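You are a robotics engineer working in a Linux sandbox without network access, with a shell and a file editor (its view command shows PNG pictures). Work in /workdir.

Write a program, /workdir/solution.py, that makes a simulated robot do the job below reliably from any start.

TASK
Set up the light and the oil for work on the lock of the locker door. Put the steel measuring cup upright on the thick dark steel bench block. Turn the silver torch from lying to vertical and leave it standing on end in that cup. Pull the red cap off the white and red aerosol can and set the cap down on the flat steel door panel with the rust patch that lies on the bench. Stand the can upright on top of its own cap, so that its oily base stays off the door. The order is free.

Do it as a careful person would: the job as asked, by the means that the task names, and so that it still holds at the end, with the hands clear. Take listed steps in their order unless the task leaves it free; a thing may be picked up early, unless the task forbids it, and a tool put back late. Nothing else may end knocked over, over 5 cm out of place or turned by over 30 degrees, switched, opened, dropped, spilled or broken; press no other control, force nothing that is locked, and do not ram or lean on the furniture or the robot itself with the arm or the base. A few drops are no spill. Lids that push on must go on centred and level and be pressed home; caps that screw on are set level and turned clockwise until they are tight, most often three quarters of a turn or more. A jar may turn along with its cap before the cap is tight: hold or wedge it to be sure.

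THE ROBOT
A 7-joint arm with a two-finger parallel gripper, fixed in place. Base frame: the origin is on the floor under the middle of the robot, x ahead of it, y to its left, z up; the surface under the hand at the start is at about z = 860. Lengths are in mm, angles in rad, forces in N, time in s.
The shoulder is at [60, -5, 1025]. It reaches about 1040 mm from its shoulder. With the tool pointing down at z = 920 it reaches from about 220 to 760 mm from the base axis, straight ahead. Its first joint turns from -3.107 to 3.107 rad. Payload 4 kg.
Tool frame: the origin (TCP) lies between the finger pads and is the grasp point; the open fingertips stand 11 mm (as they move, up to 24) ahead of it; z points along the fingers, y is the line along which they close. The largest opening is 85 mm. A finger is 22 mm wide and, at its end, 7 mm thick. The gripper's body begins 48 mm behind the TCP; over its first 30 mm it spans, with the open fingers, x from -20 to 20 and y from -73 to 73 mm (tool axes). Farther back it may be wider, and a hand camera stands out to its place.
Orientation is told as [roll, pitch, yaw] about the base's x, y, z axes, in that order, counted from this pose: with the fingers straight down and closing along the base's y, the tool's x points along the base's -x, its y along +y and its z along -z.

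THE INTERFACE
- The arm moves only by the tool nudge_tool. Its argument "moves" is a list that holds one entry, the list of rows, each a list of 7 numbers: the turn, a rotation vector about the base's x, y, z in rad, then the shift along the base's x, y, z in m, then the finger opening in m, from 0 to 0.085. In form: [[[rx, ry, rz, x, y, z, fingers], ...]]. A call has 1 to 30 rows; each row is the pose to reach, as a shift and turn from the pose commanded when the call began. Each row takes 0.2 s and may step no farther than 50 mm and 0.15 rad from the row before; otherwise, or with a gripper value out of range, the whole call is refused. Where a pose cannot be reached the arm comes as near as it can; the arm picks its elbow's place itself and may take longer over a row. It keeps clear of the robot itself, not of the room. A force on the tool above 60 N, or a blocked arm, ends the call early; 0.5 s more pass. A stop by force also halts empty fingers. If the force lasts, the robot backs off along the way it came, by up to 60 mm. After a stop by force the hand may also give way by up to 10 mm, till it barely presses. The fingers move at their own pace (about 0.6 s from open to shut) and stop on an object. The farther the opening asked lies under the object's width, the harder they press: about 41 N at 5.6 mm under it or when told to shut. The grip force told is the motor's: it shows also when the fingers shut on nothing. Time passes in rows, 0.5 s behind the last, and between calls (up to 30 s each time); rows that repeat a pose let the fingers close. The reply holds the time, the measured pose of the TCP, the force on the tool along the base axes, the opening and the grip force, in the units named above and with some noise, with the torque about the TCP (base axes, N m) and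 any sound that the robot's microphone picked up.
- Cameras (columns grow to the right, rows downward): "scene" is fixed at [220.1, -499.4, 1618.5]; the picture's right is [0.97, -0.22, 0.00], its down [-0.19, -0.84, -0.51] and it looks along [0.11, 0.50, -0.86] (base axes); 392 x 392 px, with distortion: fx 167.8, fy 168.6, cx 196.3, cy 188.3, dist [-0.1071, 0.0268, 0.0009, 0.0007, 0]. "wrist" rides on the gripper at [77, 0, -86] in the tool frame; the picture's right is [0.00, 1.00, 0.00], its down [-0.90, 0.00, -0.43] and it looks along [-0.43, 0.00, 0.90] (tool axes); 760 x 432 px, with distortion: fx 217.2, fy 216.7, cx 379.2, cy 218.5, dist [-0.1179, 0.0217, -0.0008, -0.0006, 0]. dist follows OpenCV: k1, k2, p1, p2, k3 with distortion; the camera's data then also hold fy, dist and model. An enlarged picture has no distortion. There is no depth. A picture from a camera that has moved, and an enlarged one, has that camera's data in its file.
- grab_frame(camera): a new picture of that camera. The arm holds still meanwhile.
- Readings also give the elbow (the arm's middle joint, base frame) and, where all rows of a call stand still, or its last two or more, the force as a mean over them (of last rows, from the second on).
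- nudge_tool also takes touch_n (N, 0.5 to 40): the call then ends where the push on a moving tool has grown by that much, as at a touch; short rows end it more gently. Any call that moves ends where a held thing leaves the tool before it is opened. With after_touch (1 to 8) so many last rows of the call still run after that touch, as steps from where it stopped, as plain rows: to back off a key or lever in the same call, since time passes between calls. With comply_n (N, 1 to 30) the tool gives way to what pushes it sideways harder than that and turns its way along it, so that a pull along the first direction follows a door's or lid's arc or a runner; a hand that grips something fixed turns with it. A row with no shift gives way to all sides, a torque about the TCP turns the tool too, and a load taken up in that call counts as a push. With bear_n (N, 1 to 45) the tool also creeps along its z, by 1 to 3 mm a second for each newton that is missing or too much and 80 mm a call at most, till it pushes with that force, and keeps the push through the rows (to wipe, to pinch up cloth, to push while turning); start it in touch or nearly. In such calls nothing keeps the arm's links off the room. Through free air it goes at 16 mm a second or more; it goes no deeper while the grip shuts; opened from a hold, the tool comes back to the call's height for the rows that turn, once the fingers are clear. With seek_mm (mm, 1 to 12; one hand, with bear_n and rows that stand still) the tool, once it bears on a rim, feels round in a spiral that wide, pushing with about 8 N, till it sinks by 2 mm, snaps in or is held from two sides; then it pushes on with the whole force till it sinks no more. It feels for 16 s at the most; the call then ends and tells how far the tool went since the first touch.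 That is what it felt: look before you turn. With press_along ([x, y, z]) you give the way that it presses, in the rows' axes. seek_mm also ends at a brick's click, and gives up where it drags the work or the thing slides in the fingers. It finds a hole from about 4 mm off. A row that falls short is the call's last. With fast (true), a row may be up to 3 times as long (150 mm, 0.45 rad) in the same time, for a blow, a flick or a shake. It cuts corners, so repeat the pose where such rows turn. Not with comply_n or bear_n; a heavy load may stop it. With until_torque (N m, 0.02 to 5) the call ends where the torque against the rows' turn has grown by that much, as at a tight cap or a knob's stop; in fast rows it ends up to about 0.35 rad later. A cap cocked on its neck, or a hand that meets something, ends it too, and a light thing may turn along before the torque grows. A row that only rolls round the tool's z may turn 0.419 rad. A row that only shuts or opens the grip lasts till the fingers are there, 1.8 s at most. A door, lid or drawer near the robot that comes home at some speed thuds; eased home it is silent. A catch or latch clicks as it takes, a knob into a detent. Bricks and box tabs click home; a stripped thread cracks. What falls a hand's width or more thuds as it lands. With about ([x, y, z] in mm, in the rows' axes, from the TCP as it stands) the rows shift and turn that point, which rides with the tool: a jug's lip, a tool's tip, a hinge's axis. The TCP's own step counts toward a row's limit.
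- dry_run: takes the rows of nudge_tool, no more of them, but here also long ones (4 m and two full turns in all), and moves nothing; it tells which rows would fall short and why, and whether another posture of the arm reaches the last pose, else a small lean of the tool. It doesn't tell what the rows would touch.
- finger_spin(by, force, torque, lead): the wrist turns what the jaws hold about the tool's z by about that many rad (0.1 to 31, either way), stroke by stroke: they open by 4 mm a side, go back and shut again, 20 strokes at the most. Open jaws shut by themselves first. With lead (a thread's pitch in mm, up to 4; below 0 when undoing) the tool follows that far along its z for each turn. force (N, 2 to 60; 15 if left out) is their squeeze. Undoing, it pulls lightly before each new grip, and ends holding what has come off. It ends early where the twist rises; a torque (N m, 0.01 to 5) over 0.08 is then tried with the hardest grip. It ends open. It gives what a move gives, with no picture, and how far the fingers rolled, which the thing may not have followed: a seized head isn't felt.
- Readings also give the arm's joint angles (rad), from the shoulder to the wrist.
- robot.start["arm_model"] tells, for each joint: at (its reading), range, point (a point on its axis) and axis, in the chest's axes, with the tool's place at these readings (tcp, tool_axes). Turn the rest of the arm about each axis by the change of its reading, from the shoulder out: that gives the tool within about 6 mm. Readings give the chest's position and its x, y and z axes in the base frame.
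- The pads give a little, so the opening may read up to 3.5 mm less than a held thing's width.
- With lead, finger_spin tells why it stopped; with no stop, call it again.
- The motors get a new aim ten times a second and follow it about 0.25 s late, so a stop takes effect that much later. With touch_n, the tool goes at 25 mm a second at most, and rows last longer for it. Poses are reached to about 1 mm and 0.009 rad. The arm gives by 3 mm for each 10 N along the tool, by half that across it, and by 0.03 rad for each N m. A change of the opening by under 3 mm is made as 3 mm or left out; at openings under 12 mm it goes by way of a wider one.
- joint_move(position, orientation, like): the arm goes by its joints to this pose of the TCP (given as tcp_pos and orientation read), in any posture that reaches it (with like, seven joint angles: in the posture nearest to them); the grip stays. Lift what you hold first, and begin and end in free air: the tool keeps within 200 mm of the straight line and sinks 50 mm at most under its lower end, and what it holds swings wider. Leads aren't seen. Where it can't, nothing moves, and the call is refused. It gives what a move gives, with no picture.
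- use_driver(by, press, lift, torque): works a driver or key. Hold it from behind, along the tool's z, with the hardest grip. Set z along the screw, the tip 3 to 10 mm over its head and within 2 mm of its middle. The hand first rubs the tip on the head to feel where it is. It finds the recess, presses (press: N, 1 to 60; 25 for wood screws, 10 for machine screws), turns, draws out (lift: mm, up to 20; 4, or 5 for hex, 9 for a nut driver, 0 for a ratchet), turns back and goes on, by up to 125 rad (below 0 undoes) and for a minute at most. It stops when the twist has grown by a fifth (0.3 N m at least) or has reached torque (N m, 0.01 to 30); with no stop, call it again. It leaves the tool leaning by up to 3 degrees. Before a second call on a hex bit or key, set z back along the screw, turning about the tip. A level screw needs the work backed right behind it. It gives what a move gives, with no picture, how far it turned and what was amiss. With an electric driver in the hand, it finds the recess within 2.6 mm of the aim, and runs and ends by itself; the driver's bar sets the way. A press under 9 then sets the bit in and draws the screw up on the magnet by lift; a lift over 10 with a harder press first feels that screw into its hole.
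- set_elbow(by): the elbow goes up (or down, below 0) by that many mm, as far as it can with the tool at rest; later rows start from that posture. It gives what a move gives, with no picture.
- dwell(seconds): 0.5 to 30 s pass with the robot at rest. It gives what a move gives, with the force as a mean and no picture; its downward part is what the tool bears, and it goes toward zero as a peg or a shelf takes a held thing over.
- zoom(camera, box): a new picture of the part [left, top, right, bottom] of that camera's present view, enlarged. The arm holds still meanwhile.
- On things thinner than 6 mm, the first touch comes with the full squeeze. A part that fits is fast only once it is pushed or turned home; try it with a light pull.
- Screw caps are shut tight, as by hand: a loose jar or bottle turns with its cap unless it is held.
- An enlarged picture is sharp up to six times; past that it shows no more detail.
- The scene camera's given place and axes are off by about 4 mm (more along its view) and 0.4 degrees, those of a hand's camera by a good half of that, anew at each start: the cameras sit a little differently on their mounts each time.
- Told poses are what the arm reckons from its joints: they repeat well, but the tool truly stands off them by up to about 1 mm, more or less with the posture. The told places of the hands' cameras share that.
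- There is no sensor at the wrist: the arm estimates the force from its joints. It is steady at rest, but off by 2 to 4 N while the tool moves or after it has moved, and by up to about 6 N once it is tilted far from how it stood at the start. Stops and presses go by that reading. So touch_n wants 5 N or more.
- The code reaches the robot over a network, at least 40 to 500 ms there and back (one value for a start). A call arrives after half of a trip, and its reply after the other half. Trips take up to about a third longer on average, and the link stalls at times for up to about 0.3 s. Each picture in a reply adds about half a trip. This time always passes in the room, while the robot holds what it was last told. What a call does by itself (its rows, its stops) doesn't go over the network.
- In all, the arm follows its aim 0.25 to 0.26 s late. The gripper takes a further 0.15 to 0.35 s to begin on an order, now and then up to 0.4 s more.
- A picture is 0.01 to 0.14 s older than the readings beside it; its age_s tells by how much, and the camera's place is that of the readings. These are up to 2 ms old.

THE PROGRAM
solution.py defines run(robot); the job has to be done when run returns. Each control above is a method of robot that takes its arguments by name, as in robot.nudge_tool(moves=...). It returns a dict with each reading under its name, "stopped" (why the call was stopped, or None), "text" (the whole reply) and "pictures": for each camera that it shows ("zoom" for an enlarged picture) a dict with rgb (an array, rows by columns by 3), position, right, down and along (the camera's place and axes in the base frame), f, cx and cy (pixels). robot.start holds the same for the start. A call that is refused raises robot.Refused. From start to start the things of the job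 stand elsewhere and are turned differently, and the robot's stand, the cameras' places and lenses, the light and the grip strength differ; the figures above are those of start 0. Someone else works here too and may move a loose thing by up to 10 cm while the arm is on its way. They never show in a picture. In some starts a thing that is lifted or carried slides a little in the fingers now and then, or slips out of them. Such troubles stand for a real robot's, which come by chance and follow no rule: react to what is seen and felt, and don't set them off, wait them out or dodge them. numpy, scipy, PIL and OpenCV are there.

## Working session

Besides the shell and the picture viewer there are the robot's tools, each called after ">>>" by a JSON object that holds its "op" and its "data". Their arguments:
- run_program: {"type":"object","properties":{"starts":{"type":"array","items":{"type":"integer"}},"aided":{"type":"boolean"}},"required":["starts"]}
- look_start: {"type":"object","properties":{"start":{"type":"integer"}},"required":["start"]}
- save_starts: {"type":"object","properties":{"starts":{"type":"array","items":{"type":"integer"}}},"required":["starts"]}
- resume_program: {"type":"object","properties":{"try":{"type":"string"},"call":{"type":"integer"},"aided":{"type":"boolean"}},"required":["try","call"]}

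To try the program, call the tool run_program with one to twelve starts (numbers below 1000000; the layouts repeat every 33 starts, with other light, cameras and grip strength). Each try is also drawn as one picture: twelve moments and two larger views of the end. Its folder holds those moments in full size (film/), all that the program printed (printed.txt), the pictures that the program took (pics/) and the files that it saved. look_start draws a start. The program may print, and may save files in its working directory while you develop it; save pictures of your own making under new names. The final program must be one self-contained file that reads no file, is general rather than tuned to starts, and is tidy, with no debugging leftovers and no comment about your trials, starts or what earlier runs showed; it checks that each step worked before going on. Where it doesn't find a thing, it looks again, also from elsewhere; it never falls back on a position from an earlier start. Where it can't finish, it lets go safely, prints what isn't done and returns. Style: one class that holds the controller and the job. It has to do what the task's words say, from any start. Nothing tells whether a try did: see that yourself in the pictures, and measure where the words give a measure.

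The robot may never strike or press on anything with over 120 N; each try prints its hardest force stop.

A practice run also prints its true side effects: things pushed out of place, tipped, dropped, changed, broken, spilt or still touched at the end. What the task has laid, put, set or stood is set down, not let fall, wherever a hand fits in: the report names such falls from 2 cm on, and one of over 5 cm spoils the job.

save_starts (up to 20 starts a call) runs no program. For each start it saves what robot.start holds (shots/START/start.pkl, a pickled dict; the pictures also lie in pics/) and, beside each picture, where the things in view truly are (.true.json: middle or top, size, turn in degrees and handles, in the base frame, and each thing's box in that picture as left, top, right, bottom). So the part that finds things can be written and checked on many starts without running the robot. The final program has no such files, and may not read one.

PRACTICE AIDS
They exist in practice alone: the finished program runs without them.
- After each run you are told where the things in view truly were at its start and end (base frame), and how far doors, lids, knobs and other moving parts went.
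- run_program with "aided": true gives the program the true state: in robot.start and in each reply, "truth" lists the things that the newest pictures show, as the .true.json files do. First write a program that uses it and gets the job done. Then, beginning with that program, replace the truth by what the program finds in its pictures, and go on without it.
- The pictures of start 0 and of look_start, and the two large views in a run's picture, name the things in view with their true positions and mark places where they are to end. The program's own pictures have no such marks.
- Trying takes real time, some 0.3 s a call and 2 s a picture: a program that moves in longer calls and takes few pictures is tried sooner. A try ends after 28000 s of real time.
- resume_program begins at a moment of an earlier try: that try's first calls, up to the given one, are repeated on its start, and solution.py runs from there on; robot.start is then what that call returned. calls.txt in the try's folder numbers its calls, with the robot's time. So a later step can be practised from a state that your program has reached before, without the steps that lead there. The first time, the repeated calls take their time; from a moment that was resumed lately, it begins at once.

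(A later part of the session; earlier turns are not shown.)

View /tmp/c14.png

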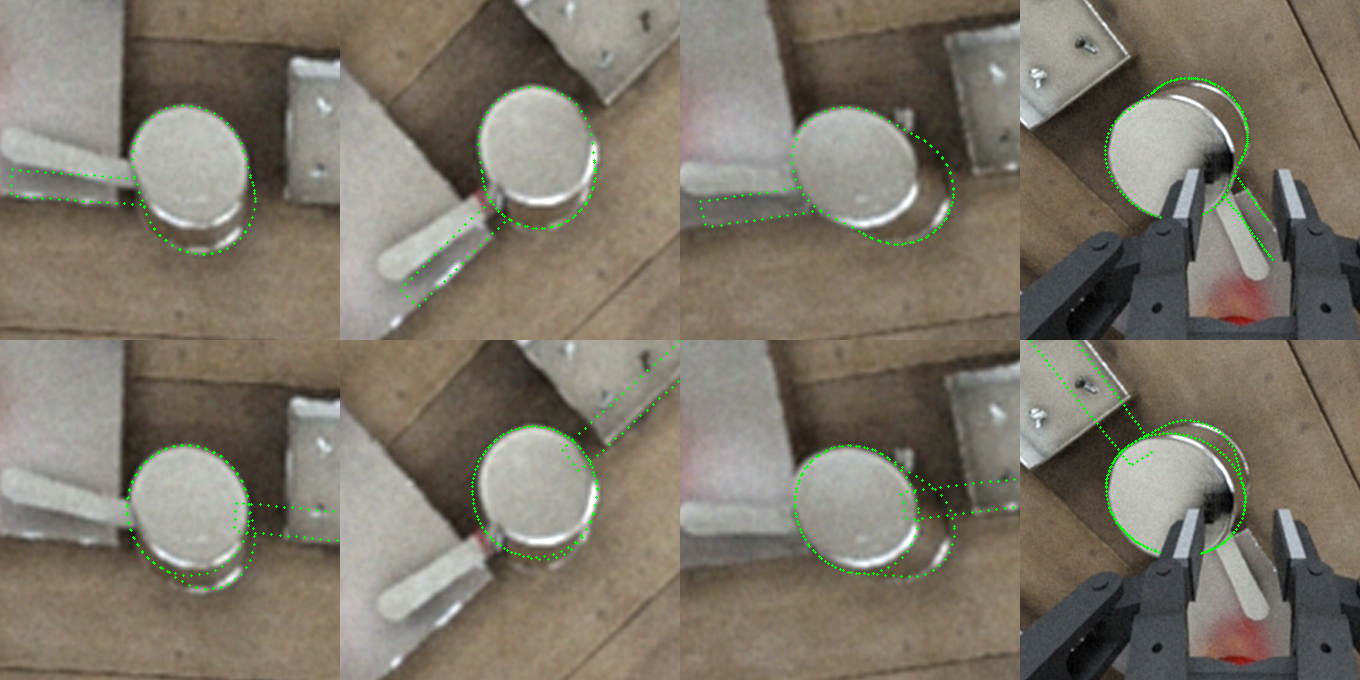

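```bash
cd /workdir && cat build.sh && ls parts && grep -n "RESTS" -A12 parts/b_shapes.py | head -60 && awk 'length>112 {print FILENAME": "FNR": "length}' core.py && wc -l core.py
```

```text
cd /workdir; cat parts/[a-z]_*.py > core.py
a_head.py
b_shapes.py
c_see.py
d_job.py
33:RESTS = {   # the ways in which each thing may rest on a level surface
34-    "cap": [shift(), shift(z=32.2) @ turn("Y", np.pi / 2)],
35-    "can": [shift(), shift(z=32.5) @ turn("Y", np.pi / 2)],
36-    "torch": [shift(z=14.4) @ turn("Y", np.pi / 2 - 0.055)],
37-    "cup": [shift(), *(shift(z=35) @ turn("YZ", np.pi / 2 - 0.083, roll) for roll in (-1.32, 1.32)),
38-            shift(z=52) @ turn("X", np.pi)],
39-    "block": [shift()], "door": [shift()],
40-}
41-LEANS = [   # the torch with one end on the bench and the other on something else
42-    shift(z=low) @ turn("Y", np.pi / 2 - slope)
43-    for low, slope in ((13, 0.25), (12, 0.5), (55, -0.2), (97, -0.48))]
44-NESTING = ({"cap", "can"}, {"cup", "torch"})
45-
core.py: 1056: 113
1243 core.py
```

```bash
cd /workdir && diff core_042.py core.py
```

```text
19d18
< LIFT = 62.0         # how far a thing is raised before it is carried
23a23,24
> TO_LANE = 215.0     # and from there to the lane: the clear strip between the tools and the bench's edge
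> NEAR = 250.0        # how far before its support a thing leaves the lane
153c154,155
<     "cup": [shift()] + [shift(z=35) @ turn("YZ", np.pi / 2 - 0.083, roll) for roll in (-1.32, 1.32)],
---
>     "cup": [shift(), *(shift(z=35) @ turn("YZ", np.pi / 2 - 0.083, roll) for roll in (-1.32, 1.32)),
>             shift(z=52) @ turn("X", np.pi)],
164a167
> LIFT = {"cap": 62.0, "can": 62.0, "cup": 42.0, "torch": 42.0}       # height to raise it by
541a545
>         self.lane = None        # a pose on the lane, with x along it and y away from the bench's edge
615c619
<     def room(self, poses):
---
>     def room(self, poses, floor=BENCH + CLUTTER):
619c623
<             return self.clearance(poses, self.reply["width"], (self.held,), load)
---
>             return self.clearance(poses, self.reply["width"], (self.held,), load, floor)
622,624c626,633
<     def clear_way(self, goal):
<         """Closely spaced poses along the lowest way to a goal, by the joints, that is clear."""
<         ways = []
---
>     def ways_to(self, goal):
>         """Ways of closely spaced poses to a goal, the lowest first: direct with a load, then by the joints."""
>         climb = goal[2, 3] - self.tool[2, 3]
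>         for ease in sorted((1, 2, 4), reverse=bool(climb < 0)) if self.held else ():
>             way = np.array([self.tool, *between(self.tool, goal, 4, 0.02)])
>             way[:, 2, 3] = goal[2, 3] - climb * np.linspace(1, 0, len(way)) ** ease
>             if np.isfinite(self.strain(way)).all():
>                 yield way
632,637c641,652
<             way = pose_of(np.vstack([np.linspace(a, b, 60) for a, b in zip(joints, joints[1:])]))
<             free, places = self.room(way), way[:, :3, 3]
<             wanted = [free[end] - 2 + 0.15 * np.linalg.norm(places - places[end], axis=1) for end in (0, -1)]
<             ways.append((min(np.min(free - np.minimum(np.minimum(*wanted), 18)), 0), -rise, way))
<         lack, _, way = max(ways, key=lambda entry: entry[:2])
<         if lack < -10:
---
>             yield pose_of(np.vstack([np.linspace(a, b, 60) for a, b in zip(joints, joints[1:])]))
> 
>     def lack(self, way, floor=BENCH + CLUTTER):
>         """How much room is missing along a way; near its ends less will do."""
>         free, places = self.room(way, floor), way[:, :3, 3]
>         wanted = [free[end] - 2 + 0.15 * np.linalg.norm(places - places[end], axis=1) for end in (0, -1)]
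>         return max(np.max(np.minimum(np.minimum(*wanted), 18) - free), 0)
> 
>     def travel(self, goal):
>         """Goes to a pose on the lowest way that is clear."""
>         way = min(self.ways_to(self.reachable(goal)), key=self.lack)
>         if self.lack(way) > 10:
640c655
<         return way
---
>         self.drive(way)
642,644c657,658
<     def travel(self, goal):
<         """Goes to a pose on a clear way, gently at both ends; comes back if the arm falls short."""
<         way = self.clear_way(self.reachable(goal))
---
>     def drive(self, way):
>         """Goes along a way, gently at both ends, with the elbow up; comes back if the arm falls short."""
656c670
<                 self.shunned.append(goal)
---
>                 self.shunned.append(way[-1])
815,819c829
<                 door = self.things["door"]
<                 behind = door[:3, 1] * np.sign((door[:3, 3] - SHOULDER) @ door[:3, 1])
<                 left = np.cross([0, 0, 1], behind)
<                 self.walls = [(door[:3, 3] + TO_CABINET * left, -left),
<                               (door[:3, 3] + TO_LOCKER * behind, -behind)]
---
>                 self.lay_out(self.things["door"])
822a833,839
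>     def lay_out(self, door):
>         """Notes where the furniture and the lane are, from the pose of the door panel."""
>         behind = door[:3, 1] * np.sign((door[:3, 3] - SHOULDER) @ door[:3, 1])
>         left = np.cross([0, 0, 1], behind)
>         self.walls = [(door[:3, 3] + TO_CABINET * left, -left), (door[:3, 3] + TO_LOCKER * behind, -behind)]
>         self.lane = shift(*door[:3, 3] - TO_LANE * behind) @ turn("Z", np.arctan2(-left[1], -left[0]))
> 
866,868c883,885
<         costs = costs + np.minimum(self.strain(poses), 5) + np.maximum(15 - self.room(poses), 0) / 5
<         best = min(np.argsort(costs)[:30],
<                    key=lambda index: costs[index] - 10 * min(self.in_sight(name, poses[index]), 0.6))
---
>         costs = costs + np.minimum(self.strain(poses), 12) + np.maximum(15 - self.room(poses), 0) / 5
>         best = min(np.argsort(costs)[:50],
>                    key=lambda index: costs[index] - 14 * min(self.in_sight(name, poses[index]), 0.6))
1002c1019
<         top = self.tool[2, 3] + LIFT
---
>         top = self.tool[2, 3] + LIFT[name]
1030a1048,1069
>     def haul(self, goal):
>         """Carries the held thing along the lane, low and as it lay, until it is near a tool pose."""
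>         here, there = ((np.linalg.inv(self.lane) @ pose)[:3, 3] for pose in (self.tool, goal))
>         if abs(here[0] - there[0]) < NEAR + 50:
>             return
>         shares = np.linspace(0, 1, 60)
>         ends = [(there[0] + np.copysign(NEAR + more, here[0] - there[0]), y, here[2])
>                 for more in (0, 60, 120) for y in (0, -30, -60)]
>         ways = np.tile(turn("Z", np.outer(np.arange(-4, 4.1, 0.4), shares)) @ self.tool, (len(ends), 1, 1, 1, 1))
>         lines = here + shares[:, None] * (np.array(ends) - here)[:, None]
>         ways[..., :3, 3] = apply(self.lane, lines)[:, None]
>         ways = ways.reshape(-1, len(shares), 4, 4)
>         joints = joints_of(ways)
>         costs = (self.strain(ways[:, 10:]).max(1) + np.abs(joints[:, -1] - joints_of(goal)).sum(-1)
>                  + 0.7 * np.abs(np.diff(joints, axis=1)).sum((1, 2))
>                  + np.linalg.norm(ways[:, -1, :3, 3] - apply(self.lane, np.array(ends[:1])), axis=1) / 40)
>         for index in np.argsort(costs)[:40]:
>             free = self.room(ways[index], BENCH)
>             if np.isfinite(costs[index]) and free.min() > min(free[0] - 1, 18):
>                 self.drive(ways[index])
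>                 return
> 
1039a1079
>             self.haul(over)
1041,1043c1081,1085
<             asides = box((0, -60, -120, -180), (0, -70, 70, -130, 130), (25, 60))
<             self.go_to_see(below, [shift(*axes @ aside) @ over for aside in asides],
<                            np.linalg.norm(asides, axis=1) / 100)
---
>             asides = box((0, -60, -120, -180), (0, -70, 70, -130, 130), (0, 25, 60))
>             poses = np.array([shift(*axes @ aside) @ over for aside in asides])
>             outward = np.maximum(-(np.linalg.inv(self.lane) @ poses)[:, 1, 3], 0)
>             detour = np.linalg.norm(asides, axis=1) + np.linalg.norm((poses - self.tool)[:, :3, 3], axis=1)
>             self.go_to_see(below, poses, (detour + asides[:, 2]) / 100 + (outward / 80) ** 2)
1089c1131
<         self.travel(shift(z=LIFT) @ goal @ grip)
---
>         self.travel(shift(z=LIFT[name]) @ goal @ grip)
```

```bash
cd /workdir && sed -n 1,420p core.py
```

```text
"""Sets up the torch and the oil can for work on the locker door.

Lengths are in mm and angles in rad. A pose is a 4 x 4 matrix in the base frame.
"""
import cv2
import numpy as np
from scipy.ndimage import gaussian_filter1d
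from scipy.spatial.transform import Rotation

BENCH = 860.0
SHOULDER = np.array([60.0, 0.0, 1025.0])
UPPER_ARM, FOREARM, HAND = 420.8, 314.4, 309.5
JOINT_LOW = np.array([-2.9, -0.6, 0.17, -2.6, 0.25, -2.85])    # without the elbow's swivel
JOINT_HIGH = np.array([2.9, 2.0, 2.45, 2.6, 2.0, 2.85])
MAST = np.array([-60.0, 0.0])   # the elbow swivels aside where it comes near the robot's own mast
REACH = 900.0       # how far from the shoulder a thing on the bench can be taken
OPEN = 85.0
TOUCH = 6.0
HIGH = BENCH + 370  # height of the TCP for overviews
CLUTTER = 40.0      # height that small things on the bench may have
TO_CABINET = 315.0  # free room from the middle of the door panel to the cabinet on its left
TO_LOCKER = 140.0   # and to the locker box behind it
TO_LANE = 215.0     # and from there to the lane: the clear strip between the tools and the bench's edge
NEAR = 250.0        # how far before its support a thing leaves the lane
SURE = 0.36         # the evidence from which a thing counts as found
FAINT = 0.12        # and that which will do where it is known to be


# -------------------------------------------------------------------- poses

def shift(x=0.0, y=0.0, z=0.0):
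    pose = np.eye(4)
    pose[:3, 3] = x, y, z
    return pose


def turn(axes, *angles):
    """Pose (or poses) turned about its own axes, one after the other."""
    pose = np.eye(4)
    for axis, angle in zip(axes, angles):
        i, j = {"X": (1, 2), "Y": (2, 0), "Z": (0, 1)}[axis]
        step = np.tile(np.eye(4), np.shape(angle) + (1, 1))
        step[..., i, i] = step[..., j, j] = np.cos(angle)
        step[..., j, i] = np.sin(angle)
        step[..., i, j] = -np.sin(angle)
        pose = pose @ step
    return pose


def facing(heading, tilt=0.0):
    """Tool pointing down, swung by tilt towards heading, with the camera on that side."""
    return turn("ZYZ", heading, np.pi - tilt, np.pi)


def apply(pose, points):
    return points @ np.swapaxes(pose[..., :3, :3], -1, -2) + pose[..., None, :3, 3]


def twisted(twist):
    """The pose that is shifted by the first three numbers and turned by the last three."""
    return shift(*twist[:3]) @ turn("XYZ", *twist[3:])


def around(count):
    return np.arange(count) * 2 * np.pi / count


def azimuth(point):
    return np.arctan2(point[1] - SHOULDER[1], point[0] - SHOULDER[0])


def gap(a, b):
    """Shift and turn between two poses."""
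    return (np.linalg.norm(a[:3, 3] - b[:3, 3]),
            Rotation.from_matrix(a[:3, :3] @ b[:3, :3].T).magnitude())


def between(a, b, step, angle):
    """Even steps from one pose to another, none longer than step or turning more than angle."""
    count = int(np.max(np.divide(gap(a, b), (step, angle)))) + 1
    swing = Rotation.from_matrix(a[:3, :3].T @ b[:3, :3]).as_rotvec()
    shares = np.arange(1, count + 1) / count
    poses = a + shares[:, None, None] * (b - a)
    poses[:, :3, :3] = a[:3, :3] @ Rotation.from_rotvec(shares[:, None] * swing).as_matrix()
    return list(poses)


def level(pose):
    """The turn of a pose about the vertical alone."""
    return turn("Z", np.arctan2(pose[1, 0], pose[0, 0]))


def joints_of(poses):
    """The six joint angles that reach the poses with the elbow straight up."""
    wrist = poses[..., :3, 3] - HAND * poses[..., :3, 2] - SHOULDER
    cosine = ((wrist ** 2).sum(-1) - UPPER_ARM ** 2 - FOREARM ** 2) / (2 * UPPER_ARM * FOREARM)
    base = np.arctan2(wrist[..., 1], wrist[..., 0])
    elbow = np.arccos(np.clip(cosine, -1, 1))
    shoulder = (np.arctan2(np.hypot(wrist[..., 0], wrist[..., 1]), wrist[..., 2])
                - np.arctan2(FOREARM * np.sin(elbow), UPPER_ARM + FOREARM * np.cos(elbow)))
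    rest = np.swapaxes(turn("ZY", base, shoulder + elbow), -1, -2) @ poses
    return np.stack([base, shoulder, elbow, -np.arctan2(rest[..., 1, 2], rest[..., 0, 2]),
                     np.arccos(np.clip(rest[..., 2, 2], -1, 1)),
                     -np.arctan2(-rest[..., 2, 1], rest[..., 2, 0])], -1)


def cramp(joints):
    """How much too near to the mast the elbow stands."""
    elbow = SHOULDER + UPPER_ARM * turn("ZY", joints[..., 0], joints[..., 1])[..., :3, 2]
    return np.maximum(175 - np.linalg.norm(elbow[..., :2] - MAST, axis=-1), 0)


def pose_of(joints):
    base, shoulder, elbow, twist, bend, roll = np.moveaxis(joints, -1, 0)
    return (shift(*SHOULDER) @ turn("ZY", base, shoulder) @ shift(z=UPPER_ARM)
            @ turn("Y", elbow) @ shift(z=FOREARM)
            @ turn("ZYZ", -twist, bend, np.pi - roll) @ shift(z=HAND))


def lathe(*profile):
    """A convex round part, from pairs of height and radius. One pair gives a ring."""
    return np.array([(r * np.cos(a), r * np.sin(a), z) for z, r in profile for a in around(48)])


def box(xs, ys, zs):
    return np.array([(x, y, z) for x in xs for y in ys for z in zs], float)


# -------------------------------------------------------------------- the things and the hand

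# Each thing is a list of convex parts, with its origin in the middle of its base.
SHAPES = {
    "cap": [lathe((0, 32.3), (42.5, 32), (46, 28.5))],
    "can": [lathe((15, 32.5), (127, 32.5), (136, 27.2), (145, 18.5)), lathe((4, 32.5)),
            lathe((126.5, 32.4)), lathe((145.5, 16.7)), lathe((143, 7.9), (160, 7.9))],
    "cup": [lathe((0, 35), (52, 39.3)), lathe((52, 39.3)), box((30, 126), (-8.5, 8.5), (50, 51))],
    "torch": [lathe((1.5, 12.3), (4, 14.4), (115, 14.4)),
              lathe((95, 11), (122, 21.2), (162.5, 21.3), (165, 19.8))],
    "block": [box((-79.4, 79.4), (-54.4, 54.4), (0, 50)), box((-79.4, 79.4), (-54.4, 54.4), (50,))],
    "door": [box((-153.5, 153.5), (-100.5, 100.5), (19, 20))],
}
POINTS = {name: np.vstack(parts) for name, parts in SHAPES.items()}
HEIGHT = {name: points[:, 2].max() for name, points in POINTS.items()}
BAND = lathe((9.5, 32.5))   # the middle of the red band round the foot of the can
CAP_SEAT = 130.0    # height of the cap's edge on the can
CAP_GRIP = 16.3     # height of the TCP over that edge at which the fingertips bear on the can
CAP_TRIES = (       # offsets from that height; at 4 the cap is only lifted, in case its pop went unheard
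    0, -0.6, -1.2, -1.7, -2.2, 4, 1.0, 0.4, -0.3, -0.9, -1.5, -2.0, -2.5, -3.0, 4)
SLABS = ("block", "door")
RESTS = {   # the ways in which each thing may rest on a level surface
    "cap": [shift(), shift(z=32.2) @ turn("Y", np.pi / 2)],
    "can": [shift(), shift(z=32.5) @ turn("Y", np.pi / 2)],
    "torch": [shift(z=14.4) @ turn("Y", np.pi / 2 - 0.055)],
    "cup": [shift(), *(shift(z=35) @ turn("YZ", np.pi / 2 - 0.083, roll) for roll in (-1.32, 1.32)),
            shift(z=52) @ turn("X", np.pi)],
    "block": [shift()], "door": [shift()],
}
LEANS = [   # the torch with one end on the bench and the other on something else
    shift(z=low) @ turn("Y", np.pi / 2 - slope)
    for low, slope in ((13, 0.25), (12, 0.5), (55, -0.2), (97, -0.48))]
NESTING = ({"cap", "can"}, {"cup", "torch"})

# The things to be moved, in order, and what each ends on.
SUPPORT = {"cap": "door", "can": "cap", "cup": "block", "torch": "cup"}
SEAT = {"cap": 20.0, "can": 46.0, "cup": 50.0, "torch": 5.0}        # its height over that one's base
PLAY = {"cap": (124, 71), "can": (6, 6), "cup": (45, 21), "torch": (23, 23)}    # most from the middle
LIFT = {"cap": 62.0, "can": 62.0, "cup": 42.0, "torch": 42.0}       # height to raise it by
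OVER = {"cap": 45.0, "can": 25.0, "cup": 30.0, "torch": 65.0}       # height to come in at
OPENING = {"cap": OPEN, "can": OPEN, "cup": 34.0, "torch": 58.0}    # opening to come with
SHUT = {"cap": 57.0, "can": 57.5, "cup": 0.0, "torch": 21.0}        # and to hold it with
SLACK = {   # how far a held thing may shift and turn between two looks, in the tool frame
    "can": np.array([5, 1.0, 5, 0.008, 0.05, 0.008]),
    "cup": np.array([5, 1.5, 5, 0.05, 0.05, 0.008]),
    "torch": np.array([5, 2.0, 4, 0.008, 0.05, 0.02]),
}


def upright(pose):
    return pose[2, 2] > 0.7


def leaning(name, pose):
    return name == "torch" and 0.1 < abs(pose[2, 2]) < 0.7


def tipped(name, pose):
    return name == "cup" and not upright(pose)


def middle_of(name, pose):
    return apply(pose, np.array([[0, 0, HEIGHT[name] / 2]]))[0]


def lowest(name, pose):
    return apply(pose, POINTS[name])[:, 2].min()


def apart(name, a, b):
    """How far a thing has moved between two poses."""
    points = POINTS[name] if name in SLABS + ("cup",) else np.array([[0, 0, 0], [0, 0, HEIGHT[name]]])
    return np.linalg.norm(apply(a, points) - apply(b, points), axis=-1).max()


def hand_spheres(opening):
    """Middles and radii of spheres that fill the hand, in the tool frame."""
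    half = opening / 2
    tip = 24.0 - 13.0 * (opening / OPEN) ** 2.5
    side = [(x, half + 3.5, tip - back, 4.5) for x in (-7, 0, 7) for back in (4, 11)]
    side += [(x, half + 5, tip - back, 7) for x in (-5, 5) for back in (20, 30)]
    side += [(0, half + 12, tip - 44, 15), (0, 12 + 0.7 * half, -48, 20), (0, 32 + 0.65 * half, -62, 19),
             (87, 25, -106, 28), (58, 24, -165, 34)]
    middle = [(0, 0, -76, 30), (-40, 0, -92, 16), (-40, 0, -108, 16), (87, 0, -106, 28)]
    middle += [(0, 0, z, 48) for z in (-125, -170, -215, -260)] + [(0, 0, -310, 58)]
    spheres = np.array(middle + side + [(x, -y, z, r) for x, y, z, r in side], float)
    return spheres[:, :3], spheres[:, 3]


def distance_to(name, pose, points):
    """Distance of points from a thing; below zero inside it."""
    local = (points - pose[:3, 3]) @ pose[:3, :3]
    distance = np.inf
    for part in SHAPES[name]:
        low, high = part.min(0), part.max(0)
        if high[2] == low[2]:
            continue
        outside = np.abs(local - (low + high) / 2) - (high - low) / 2
        if len(part) > 8:
            radius = np.interp(local[..., 2], part[::48, 2], part[::48, 0])
            outside = np.stack([np.hypot(local[..., 0], local[..., 1]) - radius, outside[..., 2]], -1)
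        distance = np.minimum(distance, np.linalg.norm(np.maximum(outside, 0), axis=-1)
                              + np.minimum(outside.max(-1), 0))
    return distance


def hidden(eye, points, spheres, things):
    """Which points are hidden from the eye by spheres or things."""
    length = np.linalg.norm(points - eye, axis=-1, keepdims=True)
    rays = (points - eye) / length
    middles, radii = spheres[0] - eye, spheres[1]
    reach = (middles ** 2).sum(-1) - radii ** 2
    ahead = rays @ middles.T
    blocked = ((ahead ** 2 > reach) & (ahead > 0) & (ahead < length + radii / 2) & (reach > 300)).any(-1)
    for name, pose in things.items():
        way = points[..., None, :] - rays[..., None, :] * (length * np.geomspace(0.004, 0.9, 48))[..., None]
        blocked |= distance_to(name, pose, way).min(-1) < -0.7
    return blocked


def options(pairs):
    """Poses and their costs as two arrays."""
    poses, costs = zip(*pairs)
    return np.array(poses), np.array(costs, float)


# -------------------------------------------------------------------- finding things in pictures

OFFSETS = np.arange(-26, 26.1, 0.5)     # where edges are sought across an outline, in pixels
FLAT = np.array([1, 1, 0, 0, 0, 0.015])  # how a thing may move on a level surface
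FREE = np.array([1, 1, 1, 0.015, 0.015, 0.015])


def slopes_of(colour, brightness):
    return [cv2.Sobel(colour, -1, *way, scale=1 / 8) / brightness for way in ((1, 0), (0, 1))]


def make_view(picture, spheres, mount):
    """An undistorted picture, made ready for finding colours and edges."""
    rgb = cv2.GaussianBlur(picture["rgb"].astype(np.float32), (0, 0), 0.9)
    colour = rgb @ np.array([[1 / 3, 1.5, 0.75], [1 / 3, -1.5, 0.75], [1 / 3, 0, -1.5]], np.float32)
    bright = colour[..., :1] + 12
    slopes = slopes_of(colour, cv2.GaussianBlur(bright, (0, 0), 5)[..., None])
    pose, axes = shift(*picture["position"]), np.c_[picture["right"], picture["down"], picture["along"]]
    pose[:3, :3] = Rotation.from_matrix(axes).as_matrix()
    return {"told": pose, "pose": pose @ mount, "spheres": spheres, "f": picture["f"],
            "middle": np.array([picture["cx"], picture["cy"]]), "size": np.array(rgb.shape[1::-1]),
            "colour": colour, "slopes": slopes,
            "tint": np.dstack([rgb[..., 0] - rgb[..., 1], rgb[..., 0] - rgb[..., 2]]) / bright,
            "grain": 0.008 + 1.5 * np.median(np.linalg.norm(slopes[0], axis=-1))}


def project(view, points):
    """Pixels and depths of points, and which of them lie inside the picture."""
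    local = (points - view["pose"][:3, 3]) @ view["pose"][:3, :3]
    depth = np.maximum(local[..., 2], 10)
    pixels = view["middle"] + view["f"] * local[..., :2] / depth[..., None]
    return pixels, depth, (depth > 10) & ((pixels > 3) & (pixels < view["size"] - 4)).all(-1)


def sample(image, pixels):
    return cv2.remap(image, pixels.astype(np.float32), None, cv2.INTER_LINEAR,
                     borderMode=cv2.BORDER_REPLICATE)


def visible(view, points, things):
    """Which of the points show in a view."""
    seen = project(view, points)[2]
    seen[seen] = ~hidden(view["pose"][:3, 3], points[seen], view["spheres"], things)
    return seen


def outline(view, name, things):
    """Visible points on a thing's outline, with the outward direction of each in the picture."""
    points, normals = [np.zeros((0, 3))], [np.zeros((0, 2))]
    for part in SHAPES[name]:
        corners = apply(things[name], part)
        pixels, depth, _ = project(view, corners)
        if depth.min() <= 10:
            corners, pixels = corners[depth > 10], pixels[depth > 10]
        if len(corners) < 3:
            continue
        hull = cv2.convexHull(pixels.astype(np.float32), returnPoints=False)[:, 0]
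        hull = np.r_[hull, hull[0]]
        sides = np.diff(pixels[hull], axis=0)
        lengths = np.linalg.norm(sides, axis=1) + 1e-9
        ends = np.r_[0, np.cumsum(lengths)]
        marks = np.arange(0, ends[-1] - 0.5, np.clip(ends[-1] / 100, 2.5, 12))
        side = np.searchsorted(ends, marks, "right") - 1
        points.append(np.stack([np.interp(marks, ends, column) for column in corners[hull].T], -1))
        normals.append(sides[side, ::-1] * (1, -1) / lengths[side, None])
    points, normals = np.vstack(points), np.vstack(normals)
    seen = visible(view, points, things)
    return points[seen], normals[seen]


def edges(view, name, points, normals):
    """For each outline point, how clear an edge lies at each offset across the outline."""
    pixels, depth, _ = project(view, points)
    spots = pixels[:, None] + normals[:, None] * OFFSETS[:, None]
    dx, dy = (sample(slope, spots) for slope in view["slopes"])
    nx, ny = normals.T[:, :, None, None]
    across, along = dx * nx + dy * ny, dy * nx - dx * ny
    red = across[..., 1]
    if name == "cap":
        across, along = np.minimum(across[..., 1:2], 0) / 2, along[..., 1:2] / 2
    across, along = (across ** 2).sum(-1), (along ** 2).sum(-1)
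    clear = np.maximum(across - along, 0) / (across + along + view["grain"] ** 2)
    if name != "cap":
        browner = gaussian_filter1d(sample(view["tint"], spots)[..., 1], 3.0, order=1)
        banding = np.clip(np.abs(red) * 12 - 0.4, 0, 1.2) * (name == "can")
        clear *= np.clip(0.75 + 20 * browner, 0.5, 1.0) + banding
    steep = gaussian_filter1d(across, 1.0)
    clear[:, 1:-1] *= (steep[:, 1:-1] >= steep[:, 2:]) & (steep[:, 1:-1] > steep[:, :-2])
    clear[:, [0, -1]] = 0
    slant = -((pixels - view["middle"]) * normals).sum(-1) / view["f"]
    pull = np.c_[normals, slant] @ view["pose"][:3, :3].T * (view["f"] / depth)[:, None]
    return clear, pull


def leverage(frame, points, pull):
    """How far outline points move across the outline for each shift and turn of a frame."""
    return np.hstack([pull @ frame[:3, :3], np.cross(points - frame[:3, 3], pull) @ frame[:3, :3]])


def agreement(clear, moves, width):
    """How well each outline point lies on an edge, once moved by so many pixels."""
    near = np.exp(-0.5 * ((OFFSETS[:, None] - OFFSETS) / width) ** 2)
    table = np.minimum(clear @ near, clear.max(-1, keepdims=True))
    columns = np.clip(np.rint((moves - OFFSETS[0]) * 2).astype(int), 0, len(OFFSETS) - 1)
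    return table[np.arange(len(clear)), columns]


def settle(effect, clear, search, width=1.5):
    """The mix of motions that best lays an outline on edges; effect tells what each one does."""
    best, random = np.zeros((1, effect.shape[1])), np.random.default_rng(0)
    for scale, blur in ((2.0, 3.0), (0.6, 2.0), (0.3, 1.5), (0.12, 1.0))[:4 * search]:
        steps = scale * random.normal(size=(1500, best.shape[1])) * random.random((1500, 1))
        trials = np.resize(best, steps.shape) + steps
        merit = agreement(clear, trials @ effect.T, blur).mean(-1) - 0.004 * (trials ** 2).sum(-1)
        best = trials[np.argsort(-merit)[:50]]
    mix = best[0]
    for width in np.geomspace(width, 1.0, 10):
        weights = clear * np.exp(-0.5 * ((OFFSETS - (effect @ mix)[:, None]) / width) ** 2)
        total = weights.sum(-1) + 1e-9
        trust = effect.T * total / (total + 0.2) / 4
        mix = np.linalg.solve(trust @ effect + np.eye(len(mix)), trust @ (weights @ OFFSETS / total))
    return mix


def fit(views, name, things, spread, frame=None):
    """Fits a thing's pose to the edges; spread tells how far it may shift and turn in the frame."""
    pose = things[name]
    if frame is None:
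        frame = shift(*middle_of(name, pose))
    for search in (True, True, False):
        effects, clears = [], []
        for view in views:
            points, normals = outline(view, name, {**things, name: pose})
            if len(points):
                clear, pull = edges(view, name, points, normals)
                effects.append(leverage(frame, points, pull) * spread)
                clears.append(clear)
        if sum(map(len, clears)) < 15:
            break
        mix = settle(np.vstack(effects), np.vstack(clears), search)
        pose = frame @ twisted(mix * spread) @ np.linalg.inv(frame) @ pose
        spread = spread * 0.6
    return pose


def calibrate(views, things):
    """Fits a camera's mounting error, and the places of the things, to its views."""
    things, mount = dict(things), np.linalg.inv(views[0]["told"]) @ views[0]["pose"]
    spread = np.array([2.5, 2.5, 2.5, 0.005, 0.005, 0.005])
    for width in (5.0, 3.0, 1.5, 1.2):
        effects, clears = [], []
        frames = {name: shift(*things[name][:3, 3]) for name in things}
        for view in views:
            view["pose"] = view["told"] @ mount
            for name in things:
                points, normals = outline(view, name, things)
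                if len(points):
                    clear, pull = edges(view, name, points, normals)
                    own = leverage(frames[name], points, pull) * 5 * FLAT
                    effects.append(np.hstack([-leverage(view["pose"], points, pull) * spread]
                                             + [own * (other == name) for other in things]))
                    clears.append(clear)
        if not effects:
            break
        mix = settle(np.vstack(effects), np.vstack(clears), False, width).reshape(-1, 6)
        mount = mount @ twisted(mix[0] * spread)
```

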